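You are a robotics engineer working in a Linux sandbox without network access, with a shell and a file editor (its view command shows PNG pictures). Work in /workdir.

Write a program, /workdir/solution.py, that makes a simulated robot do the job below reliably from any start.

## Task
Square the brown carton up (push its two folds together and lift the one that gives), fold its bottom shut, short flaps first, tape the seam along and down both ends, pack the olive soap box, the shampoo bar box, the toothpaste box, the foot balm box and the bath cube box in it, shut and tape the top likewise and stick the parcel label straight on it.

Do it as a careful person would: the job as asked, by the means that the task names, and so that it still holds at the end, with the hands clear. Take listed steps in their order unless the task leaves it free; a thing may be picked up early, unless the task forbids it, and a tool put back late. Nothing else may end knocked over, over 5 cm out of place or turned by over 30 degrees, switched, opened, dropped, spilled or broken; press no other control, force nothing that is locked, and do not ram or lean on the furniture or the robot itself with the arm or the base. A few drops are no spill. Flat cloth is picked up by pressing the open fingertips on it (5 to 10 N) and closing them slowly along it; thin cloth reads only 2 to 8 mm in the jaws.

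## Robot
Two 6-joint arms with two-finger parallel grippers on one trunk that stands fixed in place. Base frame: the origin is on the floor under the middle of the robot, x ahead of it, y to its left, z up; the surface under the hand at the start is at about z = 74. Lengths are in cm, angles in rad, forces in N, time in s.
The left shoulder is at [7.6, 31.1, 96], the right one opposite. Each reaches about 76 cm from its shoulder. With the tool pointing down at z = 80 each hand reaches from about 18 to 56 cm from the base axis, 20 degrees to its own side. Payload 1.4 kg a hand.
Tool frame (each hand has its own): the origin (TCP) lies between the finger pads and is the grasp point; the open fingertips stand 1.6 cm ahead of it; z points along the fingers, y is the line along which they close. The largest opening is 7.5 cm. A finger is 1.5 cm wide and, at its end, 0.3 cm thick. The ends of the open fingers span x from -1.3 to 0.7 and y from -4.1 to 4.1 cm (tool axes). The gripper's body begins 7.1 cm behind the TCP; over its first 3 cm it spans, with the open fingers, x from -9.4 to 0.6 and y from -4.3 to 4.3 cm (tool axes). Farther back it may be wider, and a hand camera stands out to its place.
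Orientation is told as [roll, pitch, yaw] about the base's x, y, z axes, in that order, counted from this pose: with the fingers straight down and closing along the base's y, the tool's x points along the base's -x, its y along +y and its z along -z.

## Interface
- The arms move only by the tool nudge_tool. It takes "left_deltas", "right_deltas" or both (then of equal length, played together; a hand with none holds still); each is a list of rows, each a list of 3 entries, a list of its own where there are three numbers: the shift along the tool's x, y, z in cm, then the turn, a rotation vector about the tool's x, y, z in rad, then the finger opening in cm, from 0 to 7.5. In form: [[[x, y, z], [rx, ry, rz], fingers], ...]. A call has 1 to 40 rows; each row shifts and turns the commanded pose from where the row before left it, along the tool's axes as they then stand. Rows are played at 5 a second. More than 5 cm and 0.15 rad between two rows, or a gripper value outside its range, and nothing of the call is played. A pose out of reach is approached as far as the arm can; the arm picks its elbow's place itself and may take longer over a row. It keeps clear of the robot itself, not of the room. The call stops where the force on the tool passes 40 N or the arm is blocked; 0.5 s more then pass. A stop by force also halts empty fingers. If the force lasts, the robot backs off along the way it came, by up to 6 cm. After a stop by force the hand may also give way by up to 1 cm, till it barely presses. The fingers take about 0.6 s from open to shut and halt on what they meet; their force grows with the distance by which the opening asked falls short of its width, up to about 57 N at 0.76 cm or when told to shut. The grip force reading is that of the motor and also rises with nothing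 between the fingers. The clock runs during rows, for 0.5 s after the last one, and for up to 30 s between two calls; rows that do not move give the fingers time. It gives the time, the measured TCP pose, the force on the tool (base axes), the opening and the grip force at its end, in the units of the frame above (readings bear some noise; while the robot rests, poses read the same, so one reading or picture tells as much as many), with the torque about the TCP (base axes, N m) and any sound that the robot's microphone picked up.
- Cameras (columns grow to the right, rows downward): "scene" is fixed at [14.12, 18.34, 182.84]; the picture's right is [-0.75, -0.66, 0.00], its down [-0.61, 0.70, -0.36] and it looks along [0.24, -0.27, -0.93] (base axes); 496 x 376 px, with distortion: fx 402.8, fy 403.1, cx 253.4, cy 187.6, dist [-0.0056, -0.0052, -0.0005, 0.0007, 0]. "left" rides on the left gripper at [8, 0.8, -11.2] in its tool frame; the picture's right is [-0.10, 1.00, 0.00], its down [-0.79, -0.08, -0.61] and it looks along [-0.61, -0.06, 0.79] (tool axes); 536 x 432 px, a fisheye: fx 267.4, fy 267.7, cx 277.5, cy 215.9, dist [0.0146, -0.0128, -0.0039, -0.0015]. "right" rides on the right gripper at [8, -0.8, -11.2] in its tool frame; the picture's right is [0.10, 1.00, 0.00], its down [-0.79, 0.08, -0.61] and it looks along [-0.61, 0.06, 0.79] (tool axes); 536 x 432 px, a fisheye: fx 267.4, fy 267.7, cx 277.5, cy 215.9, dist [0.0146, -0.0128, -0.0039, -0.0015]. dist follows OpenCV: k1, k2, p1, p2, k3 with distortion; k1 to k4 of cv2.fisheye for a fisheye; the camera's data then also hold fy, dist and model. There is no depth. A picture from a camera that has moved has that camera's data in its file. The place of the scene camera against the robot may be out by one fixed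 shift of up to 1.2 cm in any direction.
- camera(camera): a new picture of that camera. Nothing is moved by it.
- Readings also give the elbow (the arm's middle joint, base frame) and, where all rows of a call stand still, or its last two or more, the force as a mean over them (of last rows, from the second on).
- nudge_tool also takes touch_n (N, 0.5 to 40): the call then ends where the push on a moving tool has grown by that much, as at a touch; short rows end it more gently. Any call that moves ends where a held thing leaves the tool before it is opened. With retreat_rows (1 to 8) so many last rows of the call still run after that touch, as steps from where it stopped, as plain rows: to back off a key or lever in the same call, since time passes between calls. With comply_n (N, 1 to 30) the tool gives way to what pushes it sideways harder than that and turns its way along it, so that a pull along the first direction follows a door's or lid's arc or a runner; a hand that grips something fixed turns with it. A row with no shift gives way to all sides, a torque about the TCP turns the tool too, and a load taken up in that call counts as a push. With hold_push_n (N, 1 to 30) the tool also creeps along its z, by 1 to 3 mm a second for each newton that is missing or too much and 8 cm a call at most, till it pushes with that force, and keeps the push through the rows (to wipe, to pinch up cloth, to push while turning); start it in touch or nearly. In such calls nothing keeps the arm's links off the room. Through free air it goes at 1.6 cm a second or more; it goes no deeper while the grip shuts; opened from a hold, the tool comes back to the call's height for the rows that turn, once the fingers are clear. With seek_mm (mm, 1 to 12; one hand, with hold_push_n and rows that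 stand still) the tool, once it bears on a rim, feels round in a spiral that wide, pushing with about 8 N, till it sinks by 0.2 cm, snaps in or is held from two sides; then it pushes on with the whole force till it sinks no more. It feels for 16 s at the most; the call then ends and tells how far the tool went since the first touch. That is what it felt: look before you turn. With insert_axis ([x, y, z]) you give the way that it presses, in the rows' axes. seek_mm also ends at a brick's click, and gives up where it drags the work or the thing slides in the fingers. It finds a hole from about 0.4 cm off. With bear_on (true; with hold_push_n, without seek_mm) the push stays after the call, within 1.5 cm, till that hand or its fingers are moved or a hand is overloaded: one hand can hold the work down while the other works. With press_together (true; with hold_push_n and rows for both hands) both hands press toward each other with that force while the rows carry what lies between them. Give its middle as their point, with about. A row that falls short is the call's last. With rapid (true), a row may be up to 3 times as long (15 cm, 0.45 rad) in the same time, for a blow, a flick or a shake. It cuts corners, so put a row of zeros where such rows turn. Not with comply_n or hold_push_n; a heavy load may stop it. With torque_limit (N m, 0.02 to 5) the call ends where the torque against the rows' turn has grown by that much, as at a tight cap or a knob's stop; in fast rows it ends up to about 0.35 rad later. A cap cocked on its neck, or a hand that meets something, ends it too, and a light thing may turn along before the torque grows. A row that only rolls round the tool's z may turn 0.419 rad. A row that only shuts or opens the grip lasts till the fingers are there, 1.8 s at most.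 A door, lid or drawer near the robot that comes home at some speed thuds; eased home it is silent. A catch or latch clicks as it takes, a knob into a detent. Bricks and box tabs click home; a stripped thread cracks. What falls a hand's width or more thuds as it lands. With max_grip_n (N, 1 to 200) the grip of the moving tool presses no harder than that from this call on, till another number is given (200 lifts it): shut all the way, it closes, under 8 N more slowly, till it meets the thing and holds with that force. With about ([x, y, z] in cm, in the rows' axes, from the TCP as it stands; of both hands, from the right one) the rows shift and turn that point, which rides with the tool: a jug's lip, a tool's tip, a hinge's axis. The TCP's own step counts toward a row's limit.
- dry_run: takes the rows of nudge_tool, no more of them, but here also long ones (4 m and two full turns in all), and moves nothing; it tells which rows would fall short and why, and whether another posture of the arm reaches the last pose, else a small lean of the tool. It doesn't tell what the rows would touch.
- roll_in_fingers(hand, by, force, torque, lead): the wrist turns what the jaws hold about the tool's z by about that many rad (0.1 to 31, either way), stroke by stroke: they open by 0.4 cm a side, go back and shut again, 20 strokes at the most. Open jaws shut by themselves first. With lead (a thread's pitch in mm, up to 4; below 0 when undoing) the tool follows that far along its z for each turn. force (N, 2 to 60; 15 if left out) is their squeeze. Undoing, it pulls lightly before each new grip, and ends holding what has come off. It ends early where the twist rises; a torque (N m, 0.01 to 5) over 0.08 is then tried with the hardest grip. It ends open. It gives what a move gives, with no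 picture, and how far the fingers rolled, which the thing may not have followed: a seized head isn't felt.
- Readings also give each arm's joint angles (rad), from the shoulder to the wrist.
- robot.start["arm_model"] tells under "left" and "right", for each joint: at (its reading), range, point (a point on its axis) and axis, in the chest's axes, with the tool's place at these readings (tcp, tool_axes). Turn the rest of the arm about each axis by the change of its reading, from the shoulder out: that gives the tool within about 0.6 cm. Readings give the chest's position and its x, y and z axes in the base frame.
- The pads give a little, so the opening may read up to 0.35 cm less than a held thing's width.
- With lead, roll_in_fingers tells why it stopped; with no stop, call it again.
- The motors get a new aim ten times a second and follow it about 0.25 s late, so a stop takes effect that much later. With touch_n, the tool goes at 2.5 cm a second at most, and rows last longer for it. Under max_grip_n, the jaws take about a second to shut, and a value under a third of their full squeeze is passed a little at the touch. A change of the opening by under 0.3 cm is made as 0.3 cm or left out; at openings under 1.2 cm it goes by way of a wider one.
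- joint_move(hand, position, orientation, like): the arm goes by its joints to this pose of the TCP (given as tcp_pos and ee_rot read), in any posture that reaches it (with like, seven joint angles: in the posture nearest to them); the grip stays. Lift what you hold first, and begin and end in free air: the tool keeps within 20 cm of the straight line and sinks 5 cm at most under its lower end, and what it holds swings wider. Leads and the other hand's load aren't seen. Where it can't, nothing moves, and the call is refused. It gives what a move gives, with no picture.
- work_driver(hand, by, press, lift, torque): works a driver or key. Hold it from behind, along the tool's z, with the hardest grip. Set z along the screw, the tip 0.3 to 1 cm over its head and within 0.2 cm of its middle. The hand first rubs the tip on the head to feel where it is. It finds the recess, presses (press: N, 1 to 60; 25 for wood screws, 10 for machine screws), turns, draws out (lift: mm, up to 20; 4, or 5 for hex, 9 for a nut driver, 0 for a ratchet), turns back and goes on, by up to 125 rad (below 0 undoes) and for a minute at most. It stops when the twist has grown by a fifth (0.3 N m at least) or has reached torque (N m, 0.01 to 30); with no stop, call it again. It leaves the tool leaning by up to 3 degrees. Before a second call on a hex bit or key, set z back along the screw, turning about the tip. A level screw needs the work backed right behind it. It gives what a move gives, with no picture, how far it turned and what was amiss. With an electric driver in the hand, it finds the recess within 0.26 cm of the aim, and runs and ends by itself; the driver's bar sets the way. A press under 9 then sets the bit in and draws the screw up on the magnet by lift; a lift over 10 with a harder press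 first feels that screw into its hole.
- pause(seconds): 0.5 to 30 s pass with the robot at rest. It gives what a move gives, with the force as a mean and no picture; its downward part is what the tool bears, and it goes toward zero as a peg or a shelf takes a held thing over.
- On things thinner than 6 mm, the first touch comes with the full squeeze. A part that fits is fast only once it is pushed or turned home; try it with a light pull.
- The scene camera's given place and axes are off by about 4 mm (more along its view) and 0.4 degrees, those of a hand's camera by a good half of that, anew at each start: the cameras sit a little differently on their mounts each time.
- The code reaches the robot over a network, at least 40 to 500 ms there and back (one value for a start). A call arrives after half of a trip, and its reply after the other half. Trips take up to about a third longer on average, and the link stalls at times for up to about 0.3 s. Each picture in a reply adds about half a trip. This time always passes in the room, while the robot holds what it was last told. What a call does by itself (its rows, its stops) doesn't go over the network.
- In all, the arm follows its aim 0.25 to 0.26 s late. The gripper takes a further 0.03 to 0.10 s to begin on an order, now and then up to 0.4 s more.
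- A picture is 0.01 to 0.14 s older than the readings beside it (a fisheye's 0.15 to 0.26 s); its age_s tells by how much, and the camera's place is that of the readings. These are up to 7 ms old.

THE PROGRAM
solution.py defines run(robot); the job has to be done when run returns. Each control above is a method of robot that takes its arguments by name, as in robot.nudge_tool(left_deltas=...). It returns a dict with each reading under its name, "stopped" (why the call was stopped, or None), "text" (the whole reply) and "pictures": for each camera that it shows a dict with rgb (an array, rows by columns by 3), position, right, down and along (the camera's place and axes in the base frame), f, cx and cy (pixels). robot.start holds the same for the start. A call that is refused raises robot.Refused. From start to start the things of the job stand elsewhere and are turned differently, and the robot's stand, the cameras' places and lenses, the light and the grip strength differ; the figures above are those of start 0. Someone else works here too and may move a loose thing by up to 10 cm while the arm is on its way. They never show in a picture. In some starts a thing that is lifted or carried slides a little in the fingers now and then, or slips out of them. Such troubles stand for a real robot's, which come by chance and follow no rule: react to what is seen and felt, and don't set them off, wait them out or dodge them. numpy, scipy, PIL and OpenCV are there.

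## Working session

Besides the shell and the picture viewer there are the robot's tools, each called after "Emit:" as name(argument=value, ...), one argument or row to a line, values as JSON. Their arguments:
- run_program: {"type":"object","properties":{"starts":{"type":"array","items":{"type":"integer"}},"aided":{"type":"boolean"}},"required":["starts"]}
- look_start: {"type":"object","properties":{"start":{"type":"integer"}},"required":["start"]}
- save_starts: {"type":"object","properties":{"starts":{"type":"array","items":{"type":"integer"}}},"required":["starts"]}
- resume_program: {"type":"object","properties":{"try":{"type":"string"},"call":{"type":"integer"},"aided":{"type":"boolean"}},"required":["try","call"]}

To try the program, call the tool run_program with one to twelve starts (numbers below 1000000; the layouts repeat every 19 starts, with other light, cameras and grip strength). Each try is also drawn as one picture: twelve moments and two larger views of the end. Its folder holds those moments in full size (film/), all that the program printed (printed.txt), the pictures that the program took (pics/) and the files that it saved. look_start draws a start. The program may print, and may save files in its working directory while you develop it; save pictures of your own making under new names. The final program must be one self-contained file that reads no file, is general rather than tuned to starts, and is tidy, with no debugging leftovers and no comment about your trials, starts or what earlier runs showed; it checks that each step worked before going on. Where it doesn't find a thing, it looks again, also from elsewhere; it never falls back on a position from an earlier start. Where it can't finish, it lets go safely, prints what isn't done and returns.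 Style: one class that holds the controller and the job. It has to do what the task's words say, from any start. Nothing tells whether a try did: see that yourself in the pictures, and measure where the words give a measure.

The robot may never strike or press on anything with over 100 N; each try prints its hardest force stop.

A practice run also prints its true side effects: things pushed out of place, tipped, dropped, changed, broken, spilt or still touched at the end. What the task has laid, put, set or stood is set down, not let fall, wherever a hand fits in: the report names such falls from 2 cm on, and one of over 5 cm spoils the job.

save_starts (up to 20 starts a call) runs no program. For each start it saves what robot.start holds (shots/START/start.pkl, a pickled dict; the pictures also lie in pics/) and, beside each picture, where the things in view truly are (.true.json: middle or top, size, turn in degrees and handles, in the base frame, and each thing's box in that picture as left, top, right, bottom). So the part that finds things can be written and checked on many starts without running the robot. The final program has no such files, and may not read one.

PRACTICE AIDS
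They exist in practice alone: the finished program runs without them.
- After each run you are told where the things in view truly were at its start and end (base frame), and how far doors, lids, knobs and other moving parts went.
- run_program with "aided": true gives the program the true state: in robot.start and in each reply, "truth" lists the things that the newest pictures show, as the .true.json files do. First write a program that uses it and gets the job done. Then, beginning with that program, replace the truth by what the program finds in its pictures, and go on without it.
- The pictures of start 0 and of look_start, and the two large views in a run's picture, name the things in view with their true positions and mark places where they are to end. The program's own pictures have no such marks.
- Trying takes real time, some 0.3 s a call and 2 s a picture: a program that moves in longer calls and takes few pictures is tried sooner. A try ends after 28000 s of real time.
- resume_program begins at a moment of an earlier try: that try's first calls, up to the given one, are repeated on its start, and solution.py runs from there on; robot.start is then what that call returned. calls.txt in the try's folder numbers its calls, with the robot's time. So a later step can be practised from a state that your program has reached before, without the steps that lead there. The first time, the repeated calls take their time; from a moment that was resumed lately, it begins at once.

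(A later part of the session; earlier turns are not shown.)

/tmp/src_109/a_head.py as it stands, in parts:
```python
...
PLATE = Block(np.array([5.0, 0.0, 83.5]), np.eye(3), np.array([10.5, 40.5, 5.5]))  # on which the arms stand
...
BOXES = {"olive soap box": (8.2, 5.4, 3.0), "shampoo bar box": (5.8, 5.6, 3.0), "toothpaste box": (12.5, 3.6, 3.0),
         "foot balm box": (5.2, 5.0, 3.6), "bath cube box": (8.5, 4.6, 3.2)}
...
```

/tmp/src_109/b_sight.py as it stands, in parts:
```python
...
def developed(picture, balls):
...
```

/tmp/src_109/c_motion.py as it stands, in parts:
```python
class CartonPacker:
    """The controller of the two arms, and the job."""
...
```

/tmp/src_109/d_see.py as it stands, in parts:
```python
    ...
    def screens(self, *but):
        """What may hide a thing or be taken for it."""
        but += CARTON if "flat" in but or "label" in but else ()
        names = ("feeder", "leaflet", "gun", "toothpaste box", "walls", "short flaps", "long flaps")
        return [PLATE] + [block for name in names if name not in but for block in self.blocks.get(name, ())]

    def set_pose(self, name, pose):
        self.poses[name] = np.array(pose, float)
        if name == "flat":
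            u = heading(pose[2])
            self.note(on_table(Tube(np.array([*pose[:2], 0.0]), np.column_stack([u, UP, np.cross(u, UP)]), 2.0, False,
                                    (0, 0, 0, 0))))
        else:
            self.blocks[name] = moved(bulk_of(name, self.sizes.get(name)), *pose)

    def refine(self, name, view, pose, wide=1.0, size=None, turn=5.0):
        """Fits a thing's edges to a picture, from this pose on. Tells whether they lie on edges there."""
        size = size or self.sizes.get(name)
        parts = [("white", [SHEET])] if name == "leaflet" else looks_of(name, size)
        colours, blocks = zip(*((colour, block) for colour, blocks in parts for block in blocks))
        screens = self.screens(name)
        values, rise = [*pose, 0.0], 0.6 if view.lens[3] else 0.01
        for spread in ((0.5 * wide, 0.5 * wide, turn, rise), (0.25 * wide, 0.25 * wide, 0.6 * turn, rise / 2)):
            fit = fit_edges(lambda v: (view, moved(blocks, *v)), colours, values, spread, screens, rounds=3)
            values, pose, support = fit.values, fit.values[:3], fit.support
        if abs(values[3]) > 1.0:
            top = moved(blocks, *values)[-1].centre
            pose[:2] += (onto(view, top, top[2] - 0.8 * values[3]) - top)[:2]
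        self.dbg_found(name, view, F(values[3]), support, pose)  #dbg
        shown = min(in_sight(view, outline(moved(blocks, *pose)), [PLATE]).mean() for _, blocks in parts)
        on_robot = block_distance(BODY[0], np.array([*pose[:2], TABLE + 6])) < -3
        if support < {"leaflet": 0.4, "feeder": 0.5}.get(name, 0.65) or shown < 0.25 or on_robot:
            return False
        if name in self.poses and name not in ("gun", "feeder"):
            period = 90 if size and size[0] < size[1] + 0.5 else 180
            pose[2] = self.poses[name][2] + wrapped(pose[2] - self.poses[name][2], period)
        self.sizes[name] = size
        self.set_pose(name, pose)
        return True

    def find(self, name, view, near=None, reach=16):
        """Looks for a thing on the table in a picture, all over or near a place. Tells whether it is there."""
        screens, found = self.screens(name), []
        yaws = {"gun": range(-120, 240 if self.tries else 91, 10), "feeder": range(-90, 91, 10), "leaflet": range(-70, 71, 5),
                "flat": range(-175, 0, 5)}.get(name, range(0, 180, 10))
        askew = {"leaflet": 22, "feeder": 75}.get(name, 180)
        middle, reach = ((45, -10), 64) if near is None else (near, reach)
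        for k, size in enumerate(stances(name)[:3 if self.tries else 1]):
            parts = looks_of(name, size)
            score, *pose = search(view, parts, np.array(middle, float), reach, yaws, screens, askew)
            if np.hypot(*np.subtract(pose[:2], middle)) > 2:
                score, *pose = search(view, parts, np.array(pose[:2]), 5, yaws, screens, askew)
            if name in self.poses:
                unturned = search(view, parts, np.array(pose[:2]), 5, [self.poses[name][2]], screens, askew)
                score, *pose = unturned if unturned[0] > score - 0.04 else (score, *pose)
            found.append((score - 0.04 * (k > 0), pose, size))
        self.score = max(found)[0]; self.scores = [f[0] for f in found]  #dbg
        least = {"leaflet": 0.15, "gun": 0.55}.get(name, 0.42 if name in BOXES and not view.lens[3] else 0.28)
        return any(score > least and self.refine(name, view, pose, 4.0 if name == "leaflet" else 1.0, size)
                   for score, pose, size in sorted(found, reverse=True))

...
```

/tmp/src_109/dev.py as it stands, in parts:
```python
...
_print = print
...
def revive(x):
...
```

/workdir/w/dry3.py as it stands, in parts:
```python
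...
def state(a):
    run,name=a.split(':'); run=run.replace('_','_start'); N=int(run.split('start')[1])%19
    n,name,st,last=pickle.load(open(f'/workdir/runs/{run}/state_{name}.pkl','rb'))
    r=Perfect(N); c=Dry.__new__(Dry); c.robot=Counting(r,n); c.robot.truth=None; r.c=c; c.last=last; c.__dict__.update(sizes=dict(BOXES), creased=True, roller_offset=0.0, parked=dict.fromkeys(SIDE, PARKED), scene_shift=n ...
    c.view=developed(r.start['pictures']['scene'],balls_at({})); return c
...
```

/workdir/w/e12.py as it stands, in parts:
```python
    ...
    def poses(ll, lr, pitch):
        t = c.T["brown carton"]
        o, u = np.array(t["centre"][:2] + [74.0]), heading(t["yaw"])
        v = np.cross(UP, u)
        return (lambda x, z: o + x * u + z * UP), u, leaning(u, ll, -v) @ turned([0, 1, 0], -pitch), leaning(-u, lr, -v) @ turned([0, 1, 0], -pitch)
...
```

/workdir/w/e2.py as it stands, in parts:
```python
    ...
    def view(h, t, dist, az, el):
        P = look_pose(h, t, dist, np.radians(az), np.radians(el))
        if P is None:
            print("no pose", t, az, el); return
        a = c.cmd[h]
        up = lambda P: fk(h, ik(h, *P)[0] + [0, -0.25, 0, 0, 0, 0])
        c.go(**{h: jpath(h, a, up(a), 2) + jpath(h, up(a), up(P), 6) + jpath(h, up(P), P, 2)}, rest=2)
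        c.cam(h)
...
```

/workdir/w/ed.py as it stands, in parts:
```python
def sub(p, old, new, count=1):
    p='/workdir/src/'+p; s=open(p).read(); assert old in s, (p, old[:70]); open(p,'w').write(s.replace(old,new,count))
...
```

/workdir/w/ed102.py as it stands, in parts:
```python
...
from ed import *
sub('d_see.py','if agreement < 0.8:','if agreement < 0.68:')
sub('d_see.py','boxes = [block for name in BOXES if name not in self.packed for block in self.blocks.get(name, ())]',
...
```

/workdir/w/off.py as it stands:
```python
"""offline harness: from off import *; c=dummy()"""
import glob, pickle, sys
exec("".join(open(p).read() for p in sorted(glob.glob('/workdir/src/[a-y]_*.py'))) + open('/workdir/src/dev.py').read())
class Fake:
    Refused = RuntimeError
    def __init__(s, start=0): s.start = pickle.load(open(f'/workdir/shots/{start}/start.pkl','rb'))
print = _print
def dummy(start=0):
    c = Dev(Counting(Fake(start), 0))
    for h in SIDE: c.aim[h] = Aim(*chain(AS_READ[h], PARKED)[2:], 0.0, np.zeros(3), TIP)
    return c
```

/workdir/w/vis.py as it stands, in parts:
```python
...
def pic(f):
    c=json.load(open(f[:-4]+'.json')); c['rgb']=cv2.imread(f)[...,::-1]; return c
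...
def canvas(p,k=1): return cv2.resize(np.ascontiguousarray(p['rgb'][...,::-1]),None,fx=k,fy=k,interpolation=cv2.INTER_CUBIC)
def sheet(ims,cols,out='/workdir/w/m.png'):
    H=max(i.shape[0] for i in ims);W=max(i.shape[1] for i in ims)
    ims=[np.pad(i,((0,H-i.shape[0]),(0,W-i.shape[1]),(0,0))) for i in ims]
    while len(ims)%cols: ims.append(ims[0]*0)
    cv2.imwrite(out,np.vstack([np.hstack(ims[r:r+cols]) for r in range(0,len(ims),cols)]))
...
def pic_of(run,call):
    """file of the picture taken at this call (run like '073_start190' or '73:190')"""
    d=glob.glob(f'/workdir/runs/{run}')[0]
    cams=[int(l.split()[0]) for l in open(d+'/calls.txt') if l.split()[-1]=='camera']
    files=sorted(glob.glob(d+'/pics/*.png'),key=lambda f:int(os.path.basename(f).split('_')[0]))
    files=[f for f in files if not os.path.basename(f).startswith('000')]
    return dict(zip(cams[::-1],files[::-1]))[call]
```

```bash
cd /workdir && grep -n "Trouble\|TROUBLE\|^==" runs/109_start338/log.txt | cut -c1-200 | head -50; sed -n '/def in_sight/,/^def /p;/^def fit_edges/,/^def /p;/^def search/,/^def /p' src/b_sight.py
```

```text
42:== survey call 52 t=149
54:!! TROUBLE room 72 the shampoo bar box has slipped out of the fingers | stopped in row 4 (left hand): the held thing left the tool; the commanded pose is now the measured one | play < play < move <
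55:Trouble: the shampoo bar box has slipped out of the fingers.
67:!! TROUBLE room 86 the shampoo bar box has slipped out of the fingers | stopped in row 4 (left hand): the held thing left the tool; the commanded pose is now the measured one | play < play < move <
68:Trouble: the shampoo bar box has slipped out of the fingers.
97:!! TROUBLE room 127 the foot balm box has slipped out of the fingers | stopped in row 5 (left hand): the held thing left the tool; the commanded pose is now the measured one | play < play < move < 
98:Trouble: the foot balm box has slipped out of the fingers.
134:== room call 171 t=496
175:== open call 208 t=609
207:== fold1 call 242 t=710
246:!! TROUBLE tape1 285 a move fell short: right hand out of reach, approached as far as the arm can: row 2 (row 2: the arm would meet the robot's body; short by 0.4 cm and 0.017 rad) | None | play <
247:Trouble: a move fell short: right hand out of reach, approached as far as the arm can: row 2 (row 2: the arm would meet the robot's body; short by 0.4 cm and 0.017 rad).
339:== tape1 call 390 t=1048
370:== turn call 413 t=1117
387:!! TROUBLE p1 440 the shampoo bar box has slipped out of the fingers | None | play < play < move < pick
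388:Trouble: the shampoo bar box has slipped out of the fingers.
412:!! TROUBLE p1 453 the shampoo bar box is not where it was | None | confirm < pick < pack < pack_box
413:Trouble: the shampoo bar box is not where it was.
437:!! TROUBLE p1 466 the shampoo bar box is not where it was | None | confirm < pick < pack < pack_box
438:Trouble: the shampoo bar box is not where it was.
462:!! TROUBLE p1 479 the shampoo bar box is not where it was | None | confirm < pick < pack < pack_box
463:Trouble: the shampoo bar box is not where it was.
487:!! TROUBLE p1 492 the shampoo bar box is not where it was | None | confirm < pick < pack < pack_box
488:Trouble: the shampoo bar box is not where it was.
def in_sight(view, points, screens=()):
    """Which points lie in the picture and are hidden neither by the arms nor by these blocks."""
    pixels, off = project(view, points), points - view.position
    far, size = np.linalg.norm(off, axis=1), np.array(view.light.shape[::-1])
    seen = (pixels > 3).all(1) & (pixels < size - 4).all(1) & (off @ view.R[:, 2] > 0.45 * far)
    centres, radii = view.balls[:, :3] - view.position, view.balls[:, 3]
    ahead = unit(off) @ centres.T
    seen &= ~((ahead > 0) & (ahead < far[:, None]) & (dot(centres, centres) - ahead ** 2 < radii ** 2)).any(1)
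    return seen & (first_hits(screens, view.position, unit(off))[0] > far - 0.3) if len(screens) else seen


def visible_edges(view, blocks, colours, screens):
def fit_edges(model, colours, mean, spread, screens=(), folds=0.5, rounds=5):
    """The values at which a model's edges lie on those of a picture. `model` gives the view and blocks of these
    colours for any values, which are known beforehand by their mean and spread."""
    values = mean = np.asarray(mean, float)
    prior, shades = np.diag(np.square(spread)), {colour: likeness(model(mean)[0], colour) for colour in set(colours)}
    steps, known = 0.02 * np.sqrt(np.diag(prior)), np.linalg.inv(prior)
    for level in np.geomspace(1.0, 0.06, rounds):
        view, blocks = model(values)
        owners, places, across, rim = visible_edges(view, blocks, colours, screens)
        if len(owners) < 8:
            return Fit(mean, prior, 0.0, 0)
        points = placed(blocks, owners, places)
        pixels, far = project(view, points), np.median(np.linalg.norm(points - view.position, axis=1))
        shifts = [model(values + step) for step in np.diag(steps)]
        levers = np.column_stack([dot(project(v, placed(b, owners, places)) - pixels, across) for v, b in shifts]) / steps
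        widths = np.clip(level * np.sqrt(dot(levers @ prior, levers)), 1.0, 25.0)
        offsets = np.arange(-int(2.5 * widths.max()) - 3, int(2.5 * widths.max()) + 3.1, 0.5)
        line = pixels[:, None] + offsets[:, None] * across[:, None]
        strength = np.abs(ndimage.gaussian_filter1d(sampled(view.light, line), 1.5, order=1))
        strength = folds * strength / (strength + 0.04) * (strength / ndimage.maximum_filter1d(strength + 1e-6, 7)) ** 2
        for colour, shade in shades.items():
            mine = rim & (np.array(colours)[owners] == colour)
            fall = np.maximum(-ndimage.gaussian_filter1d(sampled(shade, line[mine]), 2.0, order=1), 0)
            strength[mine] = np.minimum(fall / 0.11, 1.3) ** 2 + 0.4 * strength[mine]
        change = np.zeros(len(mean))
        for narrowing in np.geomspace(1.0, 0.4, 8):
            width = np.maximum(widths * narrowing, 0.9)[:, None]
            mass = strength ** 2 * np.exp(-0.5 * ((offsets - (levers @ change)[:, None]) / width) ** 2)
            total = mass.sum(1) + 1e-9
            weights = total / (total + 0.8) / (1.5 * (width[:, 0] ** 2 + 0.2))
            covariance = np.linalg.inv(levers.T * weights @ levers + known)
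            change = covariance @ (levers.T @ (weights * (mass @ offsets) / total) + known @ (mean - values))
        values = values + change
        near = np.abs(offsets - (levers @ change)[:, None]) < max(1.1, 0.17 * view.lens[0][0] / far)
        support, count = np.minimum((strength * near).max(1), 0.7)[rim].sum() / 0.7 / max(rim.sum(), 1), int(rim.sum())
    return Fit(values, covariance, support, count)


def level_block(x, y, z, size, yaw=0.0):
def search(view, parts, middle, reach, yaws, screens, askew=180):
    """Where within reach of a place a thing's parts best match a picture: how well, and the thing's x, y and yaw.
    It faces the robot to within `askew` degrees."""
    z = parts[-1][1][0].centre[2]

    def shadows(blocks, yaw):
        return [onto(view, corners([block]), z)[:, :2] - middle for block in moved(blocks, *middle, yaw)]

    radius = min(int(max(np.abs(shadows(blocks, yaw)).max() for _, blocks in parts for yaw in yaws)) + 3, 60)
    across = np.arange(-reach - radius, reach + radius, 1 / 3)
    bearings = np.degrees(np.arctan2(middle[1] + across[:, None], middle[0] + across))
    nearness = np.hypot(across[:, None], across) / reach
    layers = [from_above(view, likeness(view, colour), z, middle, reach + radius, screens) for colour, _ in parts]
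    found = []
    for yaw in yaws:
        score, masks = 0, np.zeros((len(parts), 6 * radius + 1, 6 * radius + 1), np.uint8)
        for mask, (_, blocks) in zip(masks, parts):
            for shadow in shadows(blocks, yaw):
                cv2.fillConvexPoly(mask, cv2.convexHull(np.int32(24 * (shadow + radius))), 1, shift=3)
        for k, (shade, seen) in enumerate(layers):
            ring = cv2.dilate(masks[k], cv2.getStructuringElement(cv2.MORPH_ELLIPSE, (11, 11)))
            alike = masks[[j > k or colour == parts[k][0] for j, (colour, _) in enumerate(parts)]]
            for sign, kernel in ((1, masks[k] & ~masks[k + 1:].any(0)), (-1, ring & ~alike.any(0))):
                total, weight = (cv2.filter2D(layer, -1, np.float32(kernel / max(kernel.sum(), 1)), borderType=cv2.BORDER_CONSTANT)
                                 for layer in (shade * seen, seen))
                score = score + sign * (total + 0.02 * (1 - sign)) / (weight + 0.04) * np.clip(2.5 * weight, 0, 1)
        score *= (np.abs(wrapped(bearings - yaw)) <= askew) * (nearness <= 1) * (1 - 0.1 * nearness ** 2)
        row, column = np.unravel_index(score.argmax(), score.shape)
        found.append((float(score.max()) / len(parts), middle[0] + across[column], middle[1] + across[row], yaw))
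    return max(found)


def table_outline(view, known, yaw):
```

```bash
cd /workdir && cat src/h_clear.py
```

```text
    # ---------------------------------------------------------------- making room

    def room(self, points, ignore=()):
        """The least distance of these points from the things."""
        return min(block_distance(block, points).min() for name, blocks in self.blocks.items()
                   if name not in ignore for block in blocks)

    def table_margin(self, points):
        return min(cv2.pointPolygonTest(self.table, (float(x), float(y)), True) for x, y in points)

    def push_round(self, name):
        """Turns a box that lies crosswise at the end of the arms' reach till it points at a shoulder: one of its ends
        is pushed away, or drawn nearer with the fingers hooked over it."""
        box, pose = self.blocks[name][0], self.poses[name]

        def away(hand):
            return unit((box.centre - SHOULDERS[hand]) * [1, 1, 0])

        def swing(hand, quarter, angle):
            """The box's pivot, the spot to push, the way to push it, and the turn that comes of it."""
            end = turned(UP, 90 * quarter) @ box.R[:, 0]
            turn = angle * np.sign(np.cross(end, away(hand))[2])
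            way, length = np.sign(turn) * np.cross(UP, end), box.half[quarter % 2]
            return box.centre - 0.8 * length * end, 1.5 * length * end - box.half[1 - quarter % 2] * way, way, turn

        def cost(hand, *option):
            pivot, _, _, turn = swing(hand, *option)
            self.set_pose(name, [*(pivot + turned(UP, turn) @ (box.centre - pivot))[:2], pose[2] + turn])
            cramped = max(-self.room(outline(self.blocks[name]), (name,)), 0)
            grips = self.box_grips(name, hand, loosely=True) if cramped < 1.7 else []
            self.set_pose(name, pose)
            return 0.5 * (hand == "right") + (option[1] < 0) + abs(turn) / 100 + 2 * cramped - grips[0][0] if grips else np.inf

        def plan(hand, option, *posture):
            pivot, spot, way, turn = swing(hand, *option)
            R = tilted(*posture, away(hand))
            steps = (((0, 3.5, 4), (0, 2.2, 0.2), (0, 0.1, 0.2), (0.5, 0.1, 0.2), (1, 0.1, 0.2), (1, 2, 0.5), (1, 3, 4))
                     if option[1] > 0 else ((0, 0, 4), (0, 1.4, 2), (0, 1.4, 0.2), (0.5, 1.6, 0), (1, 1.6, 0), (1, 2, 2), (1, 2, 4)))
            return [fingertip(pivot + turned(UP, share * turn) @ (spot - off * way) + z * UP, R, 0.0) for share, off, z in steps]

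        pushing = choices(graded((90, 180, 270)), graded(range(40, 71, 10), 50, 60), graded((-15, 0, 15), 0, 50))
        hooking = choices(graded((180,)), graded(range(35, 56, 5), 35, 30), graded((0,)))
        found = []
        for hand in SIDE:
            swings = itertools.product((0, 1, 2, 3) if box.half[0] < 3 else (0, 2), (-50, -35, 20, 35, 50, 65))
            options = [(price + more, (option, *posture)) for option in swings if (price := cost(hand, *option)) < np.inf
                       for more, posture in (pushing if option[1] > 0 else hooking)]
            found += [(score, hand, aims) for score, _, aims in self.ranked(hand, plan, sorted(options), (name,), enough=1.0)]
        if not found:
            raise NoWay(f"there is no way to reach the {name}")
        _, hand, aims = max(found, key=lambda f: f[0])
        self.park(OTHER[hand])
        self.travel(**{hand: aims[0]})
        self.move(**{hand: aims[1:]}, step=1.2)
        self.locate(name)

    def drag(self, name):
        """Presses on a box that lies too far or too near to be taken, and drags it toward where the left hand reaches well."""
        box = self.blocks[name][0]
        homeward, start = (HANDY - box.centre) * [1, 1, 0], self.room(outline([box]), (name,))

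        def cost(shift):
            way = [outline([box._replace(centre=box.centre + share * shift)]) for share in (0.2, 0.4, 0.6, 0.8, 1)]
            room, off = min(self.room(points, (name,)) for points in way), np.linalg.norm(homeward - shift)
            if room < min(start, 0.7) or off > np.linalg.norm(homeward) - 3 or self.table_margin(way[-1][:, :2]) < 1:
                return np.inf
            return max(off - 16, 0) / 4 + max(2.5 - room, 0) / 2 + np.linalg.norm(shift) / 20

        def plan(hand, shift, share, spin, lean):
            away = unit((box.centre - SHOULDERS[hand]) * [1, 1, 0])
            spot = box.centre + box.half[2] * UP - share * away / np.max(np.abs(away @ box.R)[:2] / (box.half[:2] - 1.1))
            R, pull = tilted(spin, lean, 0, away), 1.8 * unit(shift) - 5 * UP
            return [fingertip(spot + t * np.array(shift) + z * UP, R, 0.0, push) for t, z, push in
                    ((0, 3, None), (0, -0.5, None), (0, 0, -5 * UP), (0.1, 0, pull), (0.55, 0, pull), (1, 0, pull), (1, 3, None))]

        shifts = [length * turned(UP, turn) @ unit(homeward) for length in (6, 10, 14, 18) for turn in range(-60, 61, 15)]
        shifts = sorted((price, tuple(shift)) for shift in shifts if (price := cost(shift)) < np.inf)[:8]
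        options = choices(shifts, graded((0, 0.5, 1, -1), 0, 1.5), graded((90, 150, 180, 210, 270)),
                          graded((-30, -15, 0, 15, *range(30, 61, 5)), 0, 40))
        hand, option = self.choose(SIDE, plan, options, "reach the " + name, ignore=(name,), need=0.2, enough=1.0)
        aims = plan(hand, *option)
        self.park(OTHER[hand])
        self.travel(**{hand: aims[0]})
        self.move(**{hand: aims[1:3]}, step=1.0)
        self.dbg("pressed", hand)  #dbg
        if self.point(hand)[2] > box.centre[2]:
            self.move(**{hand: aims[3:-1]}, step=1.2, rest=1)
            self.set_pose(name, self.poses[name] + option[0])
        self.dbg("drawn", hand)  #dbg
        self.move(**{hand: [self.shifted(hand, z * UP) for z in (0, 3)]}, step=1.5)
        self.locate(name)

    def topple(self, name):
        """Pushes over a box that has come to stand on edge."""
        nearer = min(SIDE, key=lambda hand: np.linalg.norm(self.blocks[name][0].centre - SHOULDERS[hand]))
        if self.look_at(nearer, self.blocks[name][0].centre, 26):
            self.confirm(name, nearer)
        box = self.blocks[name][0]
        if self.sizes[name] == BOXES[name]:
            return

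        def cost(side):
            fallen = box._replace(centre=box.centre + side * (box.half[2] + 2.5) * box.R[:, 1], half=box.half[[0, 2, 2]])
            points = outline([fallen], 3.0)
            return max(2 - self.room(points, (name,)), 0) + max(3 - self.table_margin(points[:, :2]), 0)

        def plan(_, side, *posture):
            way = side * box.R[:, 1]
            spot = box.centre + (box.half[2] - 0.9) * UP - box.half[1] * way
            return [fingertip(spot + ahead * way + z * UP, tilted(*posture, way), 0.0)
                    for ahead, z in ((-2.5, 4), (-2.5, 0), (5.5, 0), (3.5, 4))]

        options = choices([(cost(side), side) for side in (1, -1)], graded(range(0, 360, 45)),
                          graded(range(0, 61, 15), 30, 40), graded(range(-50, 51, 25), 0, 80))
        hand, option = self.choose(SIDE, plan, options, "lay the " + name + " flat", ignore=(name,))
        aims = plan(hand, *option)
        self.park(OTHER[hand])
        self.travel(**{hand: aims[0]})
        self.move(**{hand: aims[1:]}, step=1.2)
        self.locate(name)

    def fetch(self, name, within=68):
        """Brings a box beside the site and so near to the left shoulder, if need be by way of the right hand."""
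        for _ in range(6):
            places = self.free_places("left", name, within)
            if not places:
                break
            with contextlib.suppress(NoWay):
                return self.put_aside("left", name, places)
            self.park("left")
            far = self.far(name)
            if far < 52 and self.box_grips(name, "left"):
                break
            with contextlib.suppress(NoWay):
                self.put_aside("right", name, self.free_places("right", name, max(far - 3, 49)))
                self.park("right")
                continue
            with contextlib.suppress(NoWay):
                self.drag(name)
                continue
            self.push_round(name)
        raise NoWay(f"there is no way to bring the {name} beside the site")

    def far(self, name):
        return np.linalg.norm(self.poses[name][:2] - SHOULDERS["left"][:2])

    def work_room(self):
        """The room that the work on the carton takes."""
        sweep = self.flat_sweep(self.flat_place(("gun", *BOXES))) if self.carton.shear < 10 else []
        return [*SITE, *sweep]

    def in_the_way(self, name, site):
        return name in self.blocks and name not in self.packed and (
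            min(block_distance(block, outline(self.blocks[name])).min() for block in site) < 0 or self.far(name) > 69)

    def clear_site(self, wait=False):
        """Moves the boxes that are in the carton's way, and brings far ones nearer where there is room."""
        site = self.work_room()
        for name in sorted(set(BOXES) - set(self.packed), key=self.far):
            if self.sizes[name] != BOXES[name]:
                self.topple(name)
            must = self.in_the_way(name, site)
            try:
                if must or self.far(name) > 58:
                    self.fetch(name, 68 if must or not self.box_grips(name, "left", loosely=True) else 56)
            except NoWay:
                if must and not wait:
                    raise

    @staticmethod
    def flat_sweep(pose):
        """The room that the flat carton and the hands at its folds take up."""
        return moved([level_block(0, 0, 78, (39, 26, 8)), level_block(0, 3, 78, (54, 12, 8))], *pose)

    def flat_cost(self, pose, ignore=()):
        """How ill a pose suits the flat carton for being squared up."""
        (place, yaw), u = self.site("flat"), heading(pose[2])
        off = (pose - [*place, yaw + 2.0 * (pose[0] - place[0])]) / [4.0, 6.0, 7.0]
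        reach = self.solved("left", [fingertip([*pose[:2], TABLE] - 22 * u, leaning(u, 30, np.cross(u, UP)))])[1][0]
        cramped = max(2.0 - self.room(outline(self.flat_sweep(pose)), (*CARTON, *ignore)), 0)
        return off @ off + cramped ** 2 + (max(0.35 - reach, 0) / 0.15) ** 2

    def flat_place(self, ignore=()):
        place, yaw = self.site("flat")
        return min((np.array([*place + [x, y], yaw + 2.0 * x + turn]) for x in (-3.5, -2, 0, 2) for y in range(-4, 11, 2)
                    for turn in (-4, 0, 4)), key=lambda pose: self.flat_cost(pose, ignore))

    def place_flat(self):
        """Brings the flat carton to where both hands reach its folds. Where it lags, the hands aim beyond."""
        best = self.flat_place(BOXES)
        for k in range(5):
            self.locate("flat")
            if self.flat_cost(self.poses["flat"], BOXES) < self.flat_cost(best, BOXES) + 1.2 + 0.3 * k:
                return
            goal = best + np.clip(0.6 * k * (best - self.poses["flat"]), [-2, -2, -4], [2, 2, 4])
            self.slide_carton(goal[:2], goal[2])
        self.locate("flat")

    def slide_carton(self, place, yaw):
        """Presses on the flat or the shut carton with both hands and slides it to a place, round what is in the way,
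        or as far toward it as the arms reach."""
        start, shut = self.carton, self.carton.shear > 10
        top, drag, over = (self.seam()[0][2], 3.0, 7) if shut else (TABLE + 3 * CARD, 2.2, 4)
        shift, swing = np.array([*(place - start.centre[:2]), 0.0]), wrapped(yaw - bearing(start.R[:, 0]), 180)

        def slid(x, y, turn):
            return start._replace(centre=start.centre + shift * [x, y, 0], R=turned(UP, turn * swing) @ start.R)

        def way(via):
            return [slid(*shares) for shares in (*np.linspace(0, via, 4)[1:], *np.linspace(via, 1, 4)[1:])]

        def worth(via):
            rooms = [min(self.room(outline(panels(tube)), CARTON), 3.0) for tube in way(via)]
            return sum(rooms) - np.abs(np.array(via) - 0.5).sum()

        stages = way(max(itertools.product((0.5, 0.0, 1.0), repeat=3), key=worth))

        def plan(hand, along, aside, *posture):
            def pressing(tube, z, push):
                spot = tube.centre - SIDE[hand] * along * tube.R[:, 0] + aside * np.cross(UP, tube.R[:, 0])
                R = tube.R @ start.R.T @ tilted(*posture, 0, heading(-40 * SIDE[hand]))
                return fingertip([*spot[:2], top + z], R, 2.0, -push * UP)

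            aims = [pressing(tube, 0, 7) for tube in (start, *stages)]
            pulls = [b._replace(push=b.push + drag * unit(b.p + b.R @ TIP - a.p - a.R @ TIP + 1e-6))
                     for a, b in itertools.pairwise(aims)]
            return [pressing(start, over, 0), aims[0], *pulls, aims[-1], *(pressing(stages[-1], z, 0) for z in (0, over))]

        alongs, asides = ([np.copysign(9, -start.R[1, 0])], (-5, 5)) if shut else (range(0, 17, 4), (-5, 0, 5, 10))
        options = choices(graded(alongs, 12, 30), graded(asides, 0, 25),
                          graded((0, 180)) + [(0.3, 90), (0.3, 270)], graded(range(-20, 51, 10), 0, 60))
        while True:
            try:
                chosen = self.choose_pair(plan, options, "slide the carton", CARTON, count=30, need=0.0, enough=0.0)
                break
            except NoWay:
                if len(stages) < 3:
                    raise
                del stages[-2:]
        aims = {hand: plan(hand, *chosen[hand]) for hand in SIDE}
        self.approach(**{hand: aims[hand][0] for hand in SIDE})
        self.move(**{hand: aims[hand][1] for hand in SIDE}, step=1.5)
        self.dbg("pressed", *SIDE)  #dbg
        self.move(**{hand: aims[hand][2:-3] for hand in SIDE}, step=1.5, rest=2)
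        self.dbg("slid", *SIDE)  #dbg
        self.move(**{hand: aims[hand][-3:] for hand in SIDE}, step=1.5)
        self.note(stages[-1])
        if not shut:
            self.poses["flat"] = np.array([*stages[-1].centre[:2], bearing(stages[-1].R[:, 0])])
```

```bash
cd /workdir && cat w/s41.py; sed -n 386,412p runs/109_start338/log.txt | cut -c1-220; cat w/dry3.py
```

```text
from vis import *
from off import _print
import re
def load(f):
    out=[]
    with open(f,'rb') as h:
        while True:
            try: out.append(revive(pickle.load(h)))
            except EOFError: return out
data=[]
for d in sorted(glob.glob('/workdir/runs/10[89]_*')):
    run=os.path.basename(d); log=open(d+'/log.txt').read()
    if 'changed' not in log: continue
    looks={l[0]:l for l in load(d+'/looks.pkl')}; cart={c[0]:c[3] for c in load(d+'/cartons.pkl')}
    lines=log.split('\n'); sees=[]; stage=None
    def cont(n):
        t=on_table(cart[n]); dd=t.R[:,0]*np.sign(t.R[1,0]); top=t.centre+(HINGE[1]+CARD/2)*UP; ac=np.cross(dd,UP)
        m=[k for k in looks if n<k<=n+3 and looks[k][1]=='left']
        if not m: return None
        v=looks[m[0]][2]; p=pic(pic_of(run,m[0])); dv=developed(p,v.balls); v=v._replace(tint=dv.tint,light=dv.light)
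        al,asd=np.meshgrid(np.arange(-10.5,10.6,.5),np.arange(-7,7.1,.5))
        px=project(v,top-7*UP+al[...,None]*dd+asd[...,None]*ac)
        return np.stack([sampled(l,px) for l in (v.tint[...,0],v.tint[...,1],.4*v.light)],-1)
    name=None
    for l in lines:
        if m:=re.match(r'   SEE\[(\d+)',l): sees.append(int(m.group(1)))
        if m:=re.match(r'   choose pack the (\w+)',l): name=m.group(1)
        if l.startswith('   changed'):
            a,b=cont(sees[-2]),cont(sees[-1])
            if a is not None and b is not None: data.append((run,name,float(l.split()[1]),a,b))
pickle.dump(data,open('/tmp/contents.pkl','wb')); _print(len(data))
   changed 0.0
!! TROUBLE p1 440 the shampoo bar box has slipped out of the fingers | None | play < play < move < pick
Trouble: the shampoo bar box has slipped out of the fingers.
      top 1 (0.54 0.00)
      top 0 (0.35 0.00)
      top -1 (0.55 0.00)
      top 0 (0.42 0.00)
   SEE[441] (40.1 -0.6 79.3) yaw -41 sh 90 fl (-1 1 0 -1) agree 0.95 sup 0.68 (1.12 0.93 0.90 0.93) | err (0.6 -0.1) yaw 1.5 sh 0.1  [45.1, 5.5, 79.2] | exp (-0.1 -0.1) 0 -0
   find[441s] gun 0.00/1.00/(-0.0) (6 -60 -49) err (0.4 -0.8 -0.0)
   find[441s] olive s 0.00/0.85/(-0.0) (63 19 49) err (0.6 0.5 1.1)
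   find[441s] shampoo 0.48/0.94/(0.0) (58 29 -143) err (0.4 0.5 0.3)
   find[441s] toothpa 0.00/1.00/(0.0) (67 10 160) err (0.4 0.6 0.0)
   find[441s] foot ba 0.00/0.93/(-0.0) (66 -0 64) err (0.6 0.3 2.7)
   find[441s] bath cu 0.00/0.91/(-0.0) (53 22 141) err (0.3 0.5 0.9)
      top 1 (0.54 0.00)
   SEE[442] (40.0 -0.6 79.3) yaw -41 sh 90 fl (-1 1 1 -0) agree 0.95 sup 0.65 (1.12) | err (0.5 -0.1) yaw 1.5 sh 0.1  [45.1, 5.5, 79.2] | exp (0.1 0.0) 0 -0
   choose pack the shampoo bar box [(-1.20, 'left', ((0, -50, 0), 0, 0))]
      clear ['0.9 l1 (-7 -5 -6)', '0.9 l1 (-7 -5 -6)', '0.9 l1 (-7 -5 -6)', '1.0 l1 (-7 -5 -6)', '1.7 l0 (-1 5 -6)', '4.7 s0 (0 -4 1)'] tcp (-7.3 2.5 3.7)
   find[446h] shampoo 0.50/0.58/(0.5) (58 30 -140) err (0.5 1.8 3.1)
   find[446h] shampoo 0.00/0.34/(-1.0) (54 27 12) err (-3.2 -1.5 -24.8)
   find[446h] shampoo 0.00/0.61/(0.5) (58 30 -141) err (0.4 1.7 1.8)
   find[446h] shampoo 0.50/0.58/(0.5) (58 30 -140) err (0.5 1.8 3.1)
   find[446h] shampoo 0.00/0.34/(-1.0) (54 27 12) err (-3.2 -1.5 -24.8)
      top 1 (0.54 0.00)
   SEE[450] (40.0 -0.6 79.3) yaw -42 sh 90 fl (-1 1 1 -0) agree 0.95 sup 0.66 (1.12) | err (0.5 -0.2) yaw 1.5 sh 0.1  [45.1, 5.5, 79.2] | exp (-0.0 0.0) 0 -0
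   changed 0.0
!! TROUBLE p1 453 the shampoo bar box is not where it was | None | confirm < pick < pack < pack_box
"""dry3.py 077_223:p2,077_226:p2 'stage;stage' [-v] : plans from a real state"""
from dry2 import *
from off import _print
def state(a):
    run,name=a.split(':'); run=run.replace('_','_start'); N=int(run.split('start')[1])%19
    n,name,st,last=pickle.load(open(f'/workdir/runs/{run}/state_{name}.pkl','rb'))
    r=Perfect(N); c=Dry.__new__(Dry); c.robot=Counting(r,n); c.robot.truth=None; r.c=c; c.last=last; c.__dict__.update(sizes=dict(BOXES), creased=True, roller_offset=0.0, parked=dict.fromkeys(SIDE, PARKED), scene_shift=np.zeros(3), body_margin=0.0); c.__dict__.update(revive(st)); c.blocks.pop("robot",None); c.acts=[]
    c.view=developed(r.start['pictures']['scene'],balls_at({})); return c
if __name__=="__main__":
  for a in sys.argv[1].split(','):
    t0=time.time(); c=state(a)
    try:
        for st in sys.argv[2].split(";"): eval("c."+st)
        res="ok"
    except Trouble as e: res="TROUBLE "+st+" "+str(e)+" | "+" < ".join(f.name for f in traceback.extract_tb(e.__traceback__)[::-1][:4])
    _print(a,res,*c.acts,f"cpu={time.time()-t0:.0f}",flush=True)
```

```bash
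cd /workdir && cat > w/ed105.py <<'EOF'
import sys; sys.path.insert(0,'/workdir/w')
from ed import *
sub('d_see.py','''        return [PLATE] + [block for name in names if name not in but for block in self.blocks.get(name, ())]
''','''        return [PLATE] + [block for name in names if name not in but for block in self.blocks.get(name, ())]

    def screens_for(self, name, view):
        """What may hide a thing in a picture: from a hand's low view, also the boxes that lie before a box."""
        screens = self.screens(name)
        if view.lens[3] and name in BOXES and name in self.blocks:
            far = {each: np.linalg.norm(self.blocks[each][0].centre - view.position) for each in BOXES if each in self.blocks}
            screens += [self.blocks[each][0] for each in far if far[each] < far[name] and each not in self.packed]
        return screens
''')
sub('d_see.py','''        screens = self.screens(name)
        values, rise''','''        screens = self.screens_for(name, view)
        values, rise''')
sub('d_see.py','screens, found = self.screens(name), []','screens, found = self.screens_for(name, view), []')
EOF
python3 w/ed105.py
cat > w/s44.py <<'EOF'
from dry3 import *
from vis import pic_of, pic
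from off import _print
def load(f):
    out=[]
    with open(f,'rb') as h:
        while True:
            try: out.append(revive(pickle.load(h)))
            except EOFError: return out
run='109_start338'
looks={l[0]:l for l in load(f'/workdir/runs/{run}/looks.pkl')}
c=state("109_338:turn")
_print({k:np.round(v,1) for k,v in c.poses.items()})
import types
for n in (446,459,472):
    c=state("109_338:turn")
    c.set_pose("shampoo bar box",[58.2,29,-143])
    v=looks[n][2]; p=pic(pic_of(run,n)); dv=developed(p,v.balls); v=v._replace(tint=dv.tint,light=dv.light)
    c.dbg_found=lambda name,view,a,support,pose: _print('  ',name,a,round(support,2),np.round(pose,1))
    c.tries=0
    _print(n, CartonPacker.refine(c,"shampoo bar box",v,c.poses["shampoo bar box"],1.6,None,5.0))
EOF
w/py s44.py; w/py see.py 1 1.5 109_338:446
```

```text
{'leaflet': array([ 55.1, -37.9, -44.7]), 'feeder': array([ 29. , -47.6, -58.9]), 'gun': array([  5.5, -60.2, -48.9]), 'flat': array([  43.8,  -10.4, -100.1]), 'olive soap box': array([62.6, 19.3, 49.4]), 'shampoo bar box': array([  58.1,   29.8, -149.3]), 'toothpaste box': array([ 66.8,   9.6, 160. ]), 'foot balm box': array([67.9, -0.9, 63.9]), 'bath cube box': array([ 52.7,  22.4, 141.1])}
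   shampoo bar box (0.3) 0.87 [  57.1   29.6 -142.6]
446 True
   shampoo bar box (0.3) 0.89 [  57.1   29.4 -142.8]
459 True
   shampoo bar box (0.3) 0.89 [  57.1   29.6 -142.8]
472 True
```

View /workdir/w/m.png

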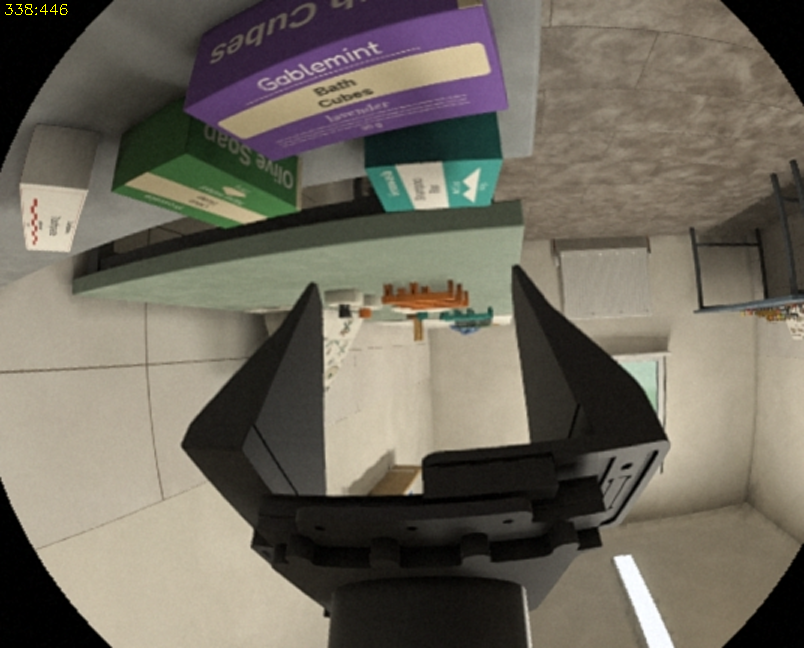

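```bash
cd /workdir && sed -n '/^== fold2/,$p' runs/109_start367/log.txt | cut -c1-220 | head -60; ls runs/109_start367/film; cat w/dry2.py | head -120
```

```text
== fold2 call 502 t=1340
   cpu 200
   find[503s] gun 0.71/1.00/(-0.0) (41 -50 20) err (0.0 -0.4 -0.7)
   find[505h] gun 0.00/0.91/(0.5) (41 -50 20) err (-0.2 -0.2 -0.7)
  T508 gun wall=89 bbf=90 btf=51 rbf=90 rtf=88 ([44.0, 0.1, 79.2], -34.0, 90) 
       r: e=(-0.2 -0.2 0.2) f=(2.0 0.5 -1.1) g=2.18 
   ** MOVED[510] blue tape gun [41.3, -49.5, 84.5] 20.0 -> [64.8, -34.4, 76.9] 93.0 hand 35
!! TROUBLE tape2 512 the gun has slipped out of the fingers | stopped in row 22 (right hand): the held thing left the tool; the commanded pose is now the measured one | play < play < move < travel
Trouble: the gun has slipped out of the fingers.
      top 1 (0.69 0.00)
   SEE[516] (39.4 -6.2 79.3) yaw -36 sh 90 fl (92 54 94 50) agree 0.96 sup 0.95 (1.20 0.97 1.14 1.16 1.16 1.18 1.17) | err (0.3 -0.0) yaw -0.1 sh 0.1  [43.9, 0.4, 79.2] | exp (0.4 -0.5) 2 -0
   find[516s] gun 0.65/0.97/(-0.0) (65 -35 93) at (65.2 -34.7 92.7)
   find[517s] gun 0.68/0.97/(0.0) (65 -35 93) at (65.2 -34.8 92.7)
!! TROUBLE tape2 517 there is no way to move the tape gun | None | choose < shift_gun < ready_gun < tape_shut
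Trouble: there is no way to move the tape gun.
      top 1 (0.68 0.00)
   SEE[518] (39.4 -6.2 79.3) yaw -36 sh 90 fl (92 55 94 50) agree 0.96 sup 0.94 (1.20 1.11 1.14 1.16 1.16 1.18 1.17) | err (0.3 -0.0) yaw -0.1 sh 0.1  [43.9, 0.4, 79.2] | exp (-0.0 0.0) 0 -0
   find[518s] gun 0.00/0.97/(-0.0) (65 -35 93) at (65.2 -34.7 92.6)
   find[519s] gun 0.68/0.97/(0.0) (65 -35 93) at (65.2 -34.7 92.6)
!! TROUBLE tape2 519 there is no way to move the tape gun | None | choose < shift_gun < ready_gun < tape_shut
Trouble: there is no way to move the tape gun.
      top 1 (0.66 0.00)
   SEE[520] (39.4 -6.2 79.3) yaw -36 sh 90 fl (93 55 93 50) agree 0.96 sup 0.94 (1.20 1.11 1.14 1.16 1.16 1.18 1.16) | err (0.3 -0.0) yaw -0.1 sh 0.1  [43.9, 0.4, 79.2] | exp (0.0 -0.0) -0 -0
   find[520s] gun 0.00/0.97/(0.0) (65 -35 93) at (65.2 -34.7 92.6)
   find[521s] gun 0.68/0.97/(0.0) (65 -35 93) at (65.2 -34.7 92.6)
!! TROUBLE tape2 521 there is no way to move the tape gun | None | choose < shift_gun < ready_gun < tape_shut
Trouble: there is no way to move the tape gun.
      top 1 (0.67 0.00)
   SEE[522] (39.4 -6.2 79.3) yaw -36 sh 90 fl (93 55 93 50) agree 0.96 sup 0.95 (1.20 1.11 1.14 1.16 1.16 1.18 1.17) | err (0.3 -0.0) yaw -0.1 sh 0.1  [43.9, 0.4, 79.2] | exp (0.0 -0.0) -0 -0
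   find[522s] gun 0.00/0.97/(0.0) (65 -35 93) at (65.2 -34.7 92.7)
   find[523s] gun 0.68/0.97/(0.0) (65 -35 93) at (65.2 -34.7 92.6)
!! TROUBLE tape2 523 there is no way to move the tape gun | None | choose < shift_gun < ready_gun < tape_shut
Trouble: there is no way to move the tape gun.
00_0s.png
01_224s.png
02_412s.png
03_708s.png
04_921s.png
05_1021s.png
06_1116s.png
07_1189s.png
08_1276s.png
09_1392s.png
10_1397s.png
11_1403s.png
"""planning check with a perfect robot and no pictures: dry2.py layouts 'stage,stage' [-v]"""
from vis import *
from s12 import truth
import time
V='-v' in sys.argv
import off; _print=off._print
if not V: off.print=lambda *a: None
class Perfect:
    Refused=RuntimeError
    def __init__(s,N): s.start=pickle.load(open(f'/workdir/shots/{N}/start.pkl','rb')); s.t=0
    def reply(s):
        c=s.c; d=dict(c.last,stopped=None,text="heard: rip snap",truth=None,time_s=s.t)
        for h in SIDE:
            p,R=chain(AS_READ[h],c.joints(h))[2:]; d[h+"_tcp_pos"]=p; d[h+"_ee_rot"]=Rotation.from_matrix(R@TOOL_DOWN.T).as_euler("xyz"); d[h+"_finger_gap"]=c.aim[h].gap or (c.w if h==c.wh and c.w else 0.2)
        return d
    def nudge_tool(s,**k): s.t+=0.8+0.2*len(k.get("left_deltas") or k.get("right_deltas")); return s.reply()
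    def pause(s,seconds): s.t+=seconds; return s.reply()
    def joint_move(s,**k): return s.reply()
class Dry(Dev):
    w,wh=0,None
    def look(s,cam): return s.view
    def refine(s,name,*a,**k): return s.find(name)
    def find(s,name,*a,**k):
        if name not in s.blocks and name!="flat": s.set_pose(name,s.poses[name])
        return True
    def see_carton(s,*a,**k): s.park(); return s.view
    def approach(s,**k): s.travel(**k)
    def contents(s): s.park(); any(s.look_at("left",s.seam()[0]-7*UP,far,slant=13) for far in (38,42)) or s.acts.append("ANOLOOK"); s.k=getattr(s,'k',0)+1; return np.full((30,40,3),s.k)
    def label_shows(s): s.park(); return 'label' in s.poses
    def lay_label(s): super().lay_label(); s.set_pose('label',[*(s.seam()[0]+3.5*s.carton.R[:,1])[:2],bearing(s.carton.R[:,0])])
    def take_label(s): s.w=0; super().take_label()
    def let_go(s,*a): s.w=0; super().let_go(*a)
    def taped(s): s.dbg_inspect(); return True
    def aim_roller(s): pass
    def dbg_trouble(s,e): raise e
    def dbg_pictures(s): pass
    def pack_all(s):
        for n in PLACES: s.pack_box(n)
    def dbg_label(s,w): pass
    def dbg_packed(s): pass
    def dbg_inspect(s): s.acts.append("see"+"".join(h[0] for h in SIDE if any(s.look_at(h, s.seam()[0] + 12 * SIDE[h]*s.seam()[1] - 4 * UP, far, face=SIDE[h]*s.seam()[1],slant=72.5) for far in (24,20,28)) and not s.park(h)))
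    def warn(s,t):
        k=t.split(" ",2)[2]
        if k not in s.__dict__.setdefault("warned",[]) and not ("box" in k and "put_aside" in k) and not ("feeder" in k and "fetch_label" in k): s.warned.append(k); s.acts.append("["+t[0]+t[t.index(" "):].split("<")[0]+"]")
    def pick(s,hand,name,grip): s.wh=hand; s.w=s.box_grip(s.blocks[name][0],*grip)[1]; s.acts.append(hand[0]+":"+name[:4]); super().pick(hand,name,grip)
    def take_gun(s,*a): s.wh,s.w="right",2.2; super().take_gun(*a)
    def lay_gun(s,pose,*a): s.acts.append("gun"+F(s.poses["gun"],0)+F(pose,0)); super().lay_gun(pose,*a); s.w=0
    def slide_carton(s,place,yaw): s.acts.append("slide"+F([*place,yaw],0)); super().slide_carton(place,yaw)
    def push_round(s,name):
        b=s.blocks[name][0]; p0=s.poses[name]; super().push_round(name); h=[h for h in SIDE if h in s.moved][0]
        P=[a.p+a.R@TIP for a in s.moved[h]]; turn=2*wrapped(bearing(P[3]-P[2])-bearing(P[2]-P[1]))
        c=P[3]+turned(UP,turn)@(b.centre-P[1]); s.set_pose(name,[*c[:2],p0[2]+turn]); s.acts.append(f"push{h[0]}{name[:4]}{turn:.0f}")
    def drag(s,name): p=s.poses[name]; super().drag(name); s.acts.append('pdraw'+name[:4]+F(s.poses[name]-p,0))
    def move(s,**k):
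        if k.get("step")==1.2: s.moved=k
        return super().move(**k)
    def roll(s,*steps,**k):
        a,z=super().roll(*steps,**k)
        return (a,z-3) if len(steps)==1 and len(steps[0])==5 and steps[0][4]==7 and a>12.5 else (a,z)
LEAF={0:(78,-10,-2),1:(64.7,-5.7,-4),2:(76,6.4,0),3:(67.7,.6,-1),4:(75,-1,2),5:(75.6,-3.7,1),6:(73.8,0,-1),7:(65.3,2.4,-2),8:(64.6,-3.5,-1),9:(69.7,1,1),10:(80,-7.7,0),11:(66.7,9,5),12:(65,0,-6),13:(73.6,1,-4),14:(63,-5,2),15:(54.5,-39,-45),16:(79.7,10,1.5),17:(76,-3,0),18:(61,-13,-1)}
GUNS={0:(50,-56,-4),1:(36,-44,22),2:(47,-39,10),3:(36,-48.5,22),4:(49,-54,16),5:(48,-47,16),9:(47,-49,12),11:(43,-39,17),12:(36,-44,12),15:(3.9,-55.5,-54),17:(47.6,-48.2,0)}
def world(N):
    r=Perfect(N); c=Dry(Counting(r,0)); r.c=c; c.acts=[]; T=truth(N); c.robot.truth=list(T.values())
    p=r.start['pictures']['scene']; c.view=v=developed(p,balls_at({}))
    for name in ("feeder","gun","flat",*BOXES):
        t=c.true_of(name)
        if name=="gun" and N in GUNS: t=GUNS[N]
        if name=="flat" and t is None: t={11:(36,0,-90),16:(51,0,-79)}[N]
        if t is None: t={"gun":(LEAF[N][0]-28,-47,10),"feeder":(28,-57,-50) if N==15 else (60,-38,0)}.get(name,(36,40,0)); _print("   (no truth for",name,")")
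        c.set_pose(name,t)
    c.robot.truth=None
    c.set_pose("leaflet",LEAF[N]); c.calibrate=lambda h,names:np.zeros(2); c.survey()
    c.table=np.float32([(np.array([*LEAF[N][:2],0])+turned(UP,LEAF[N][2])@[x,y,0])[:2] for x,y in ((-51,-85),(24,-85),(24,55),(-51,55))])[:,None]
    return c
ALL="make_room();open_carton();fold_shut();tape_shut();turn_over();pack_all();fold_shut();tape_shut();return_gun();stick_label()"
if __name__=="__main__":
  for N in eval(sys.argv[1]):
    t0=time.time(); c=world(N)
    try:
        for st in (ALL if sys.argv[2]=="all" else sys.argv[2]).split(";"): eval("c."+st)
        res="ok"
    except Trouble as e: res="TROUBLE "+st+" "+str(e)+" | "+" < ".join(f.name for f in traceback.extract_tb(e.__traceback__)[::-1][:4])
    _print(N,res,*c.acts,f"t={c.last['time_s']:.0f} calls={c.robot.n} cpu={time.time()-t0:.0f}",flush=True)
```

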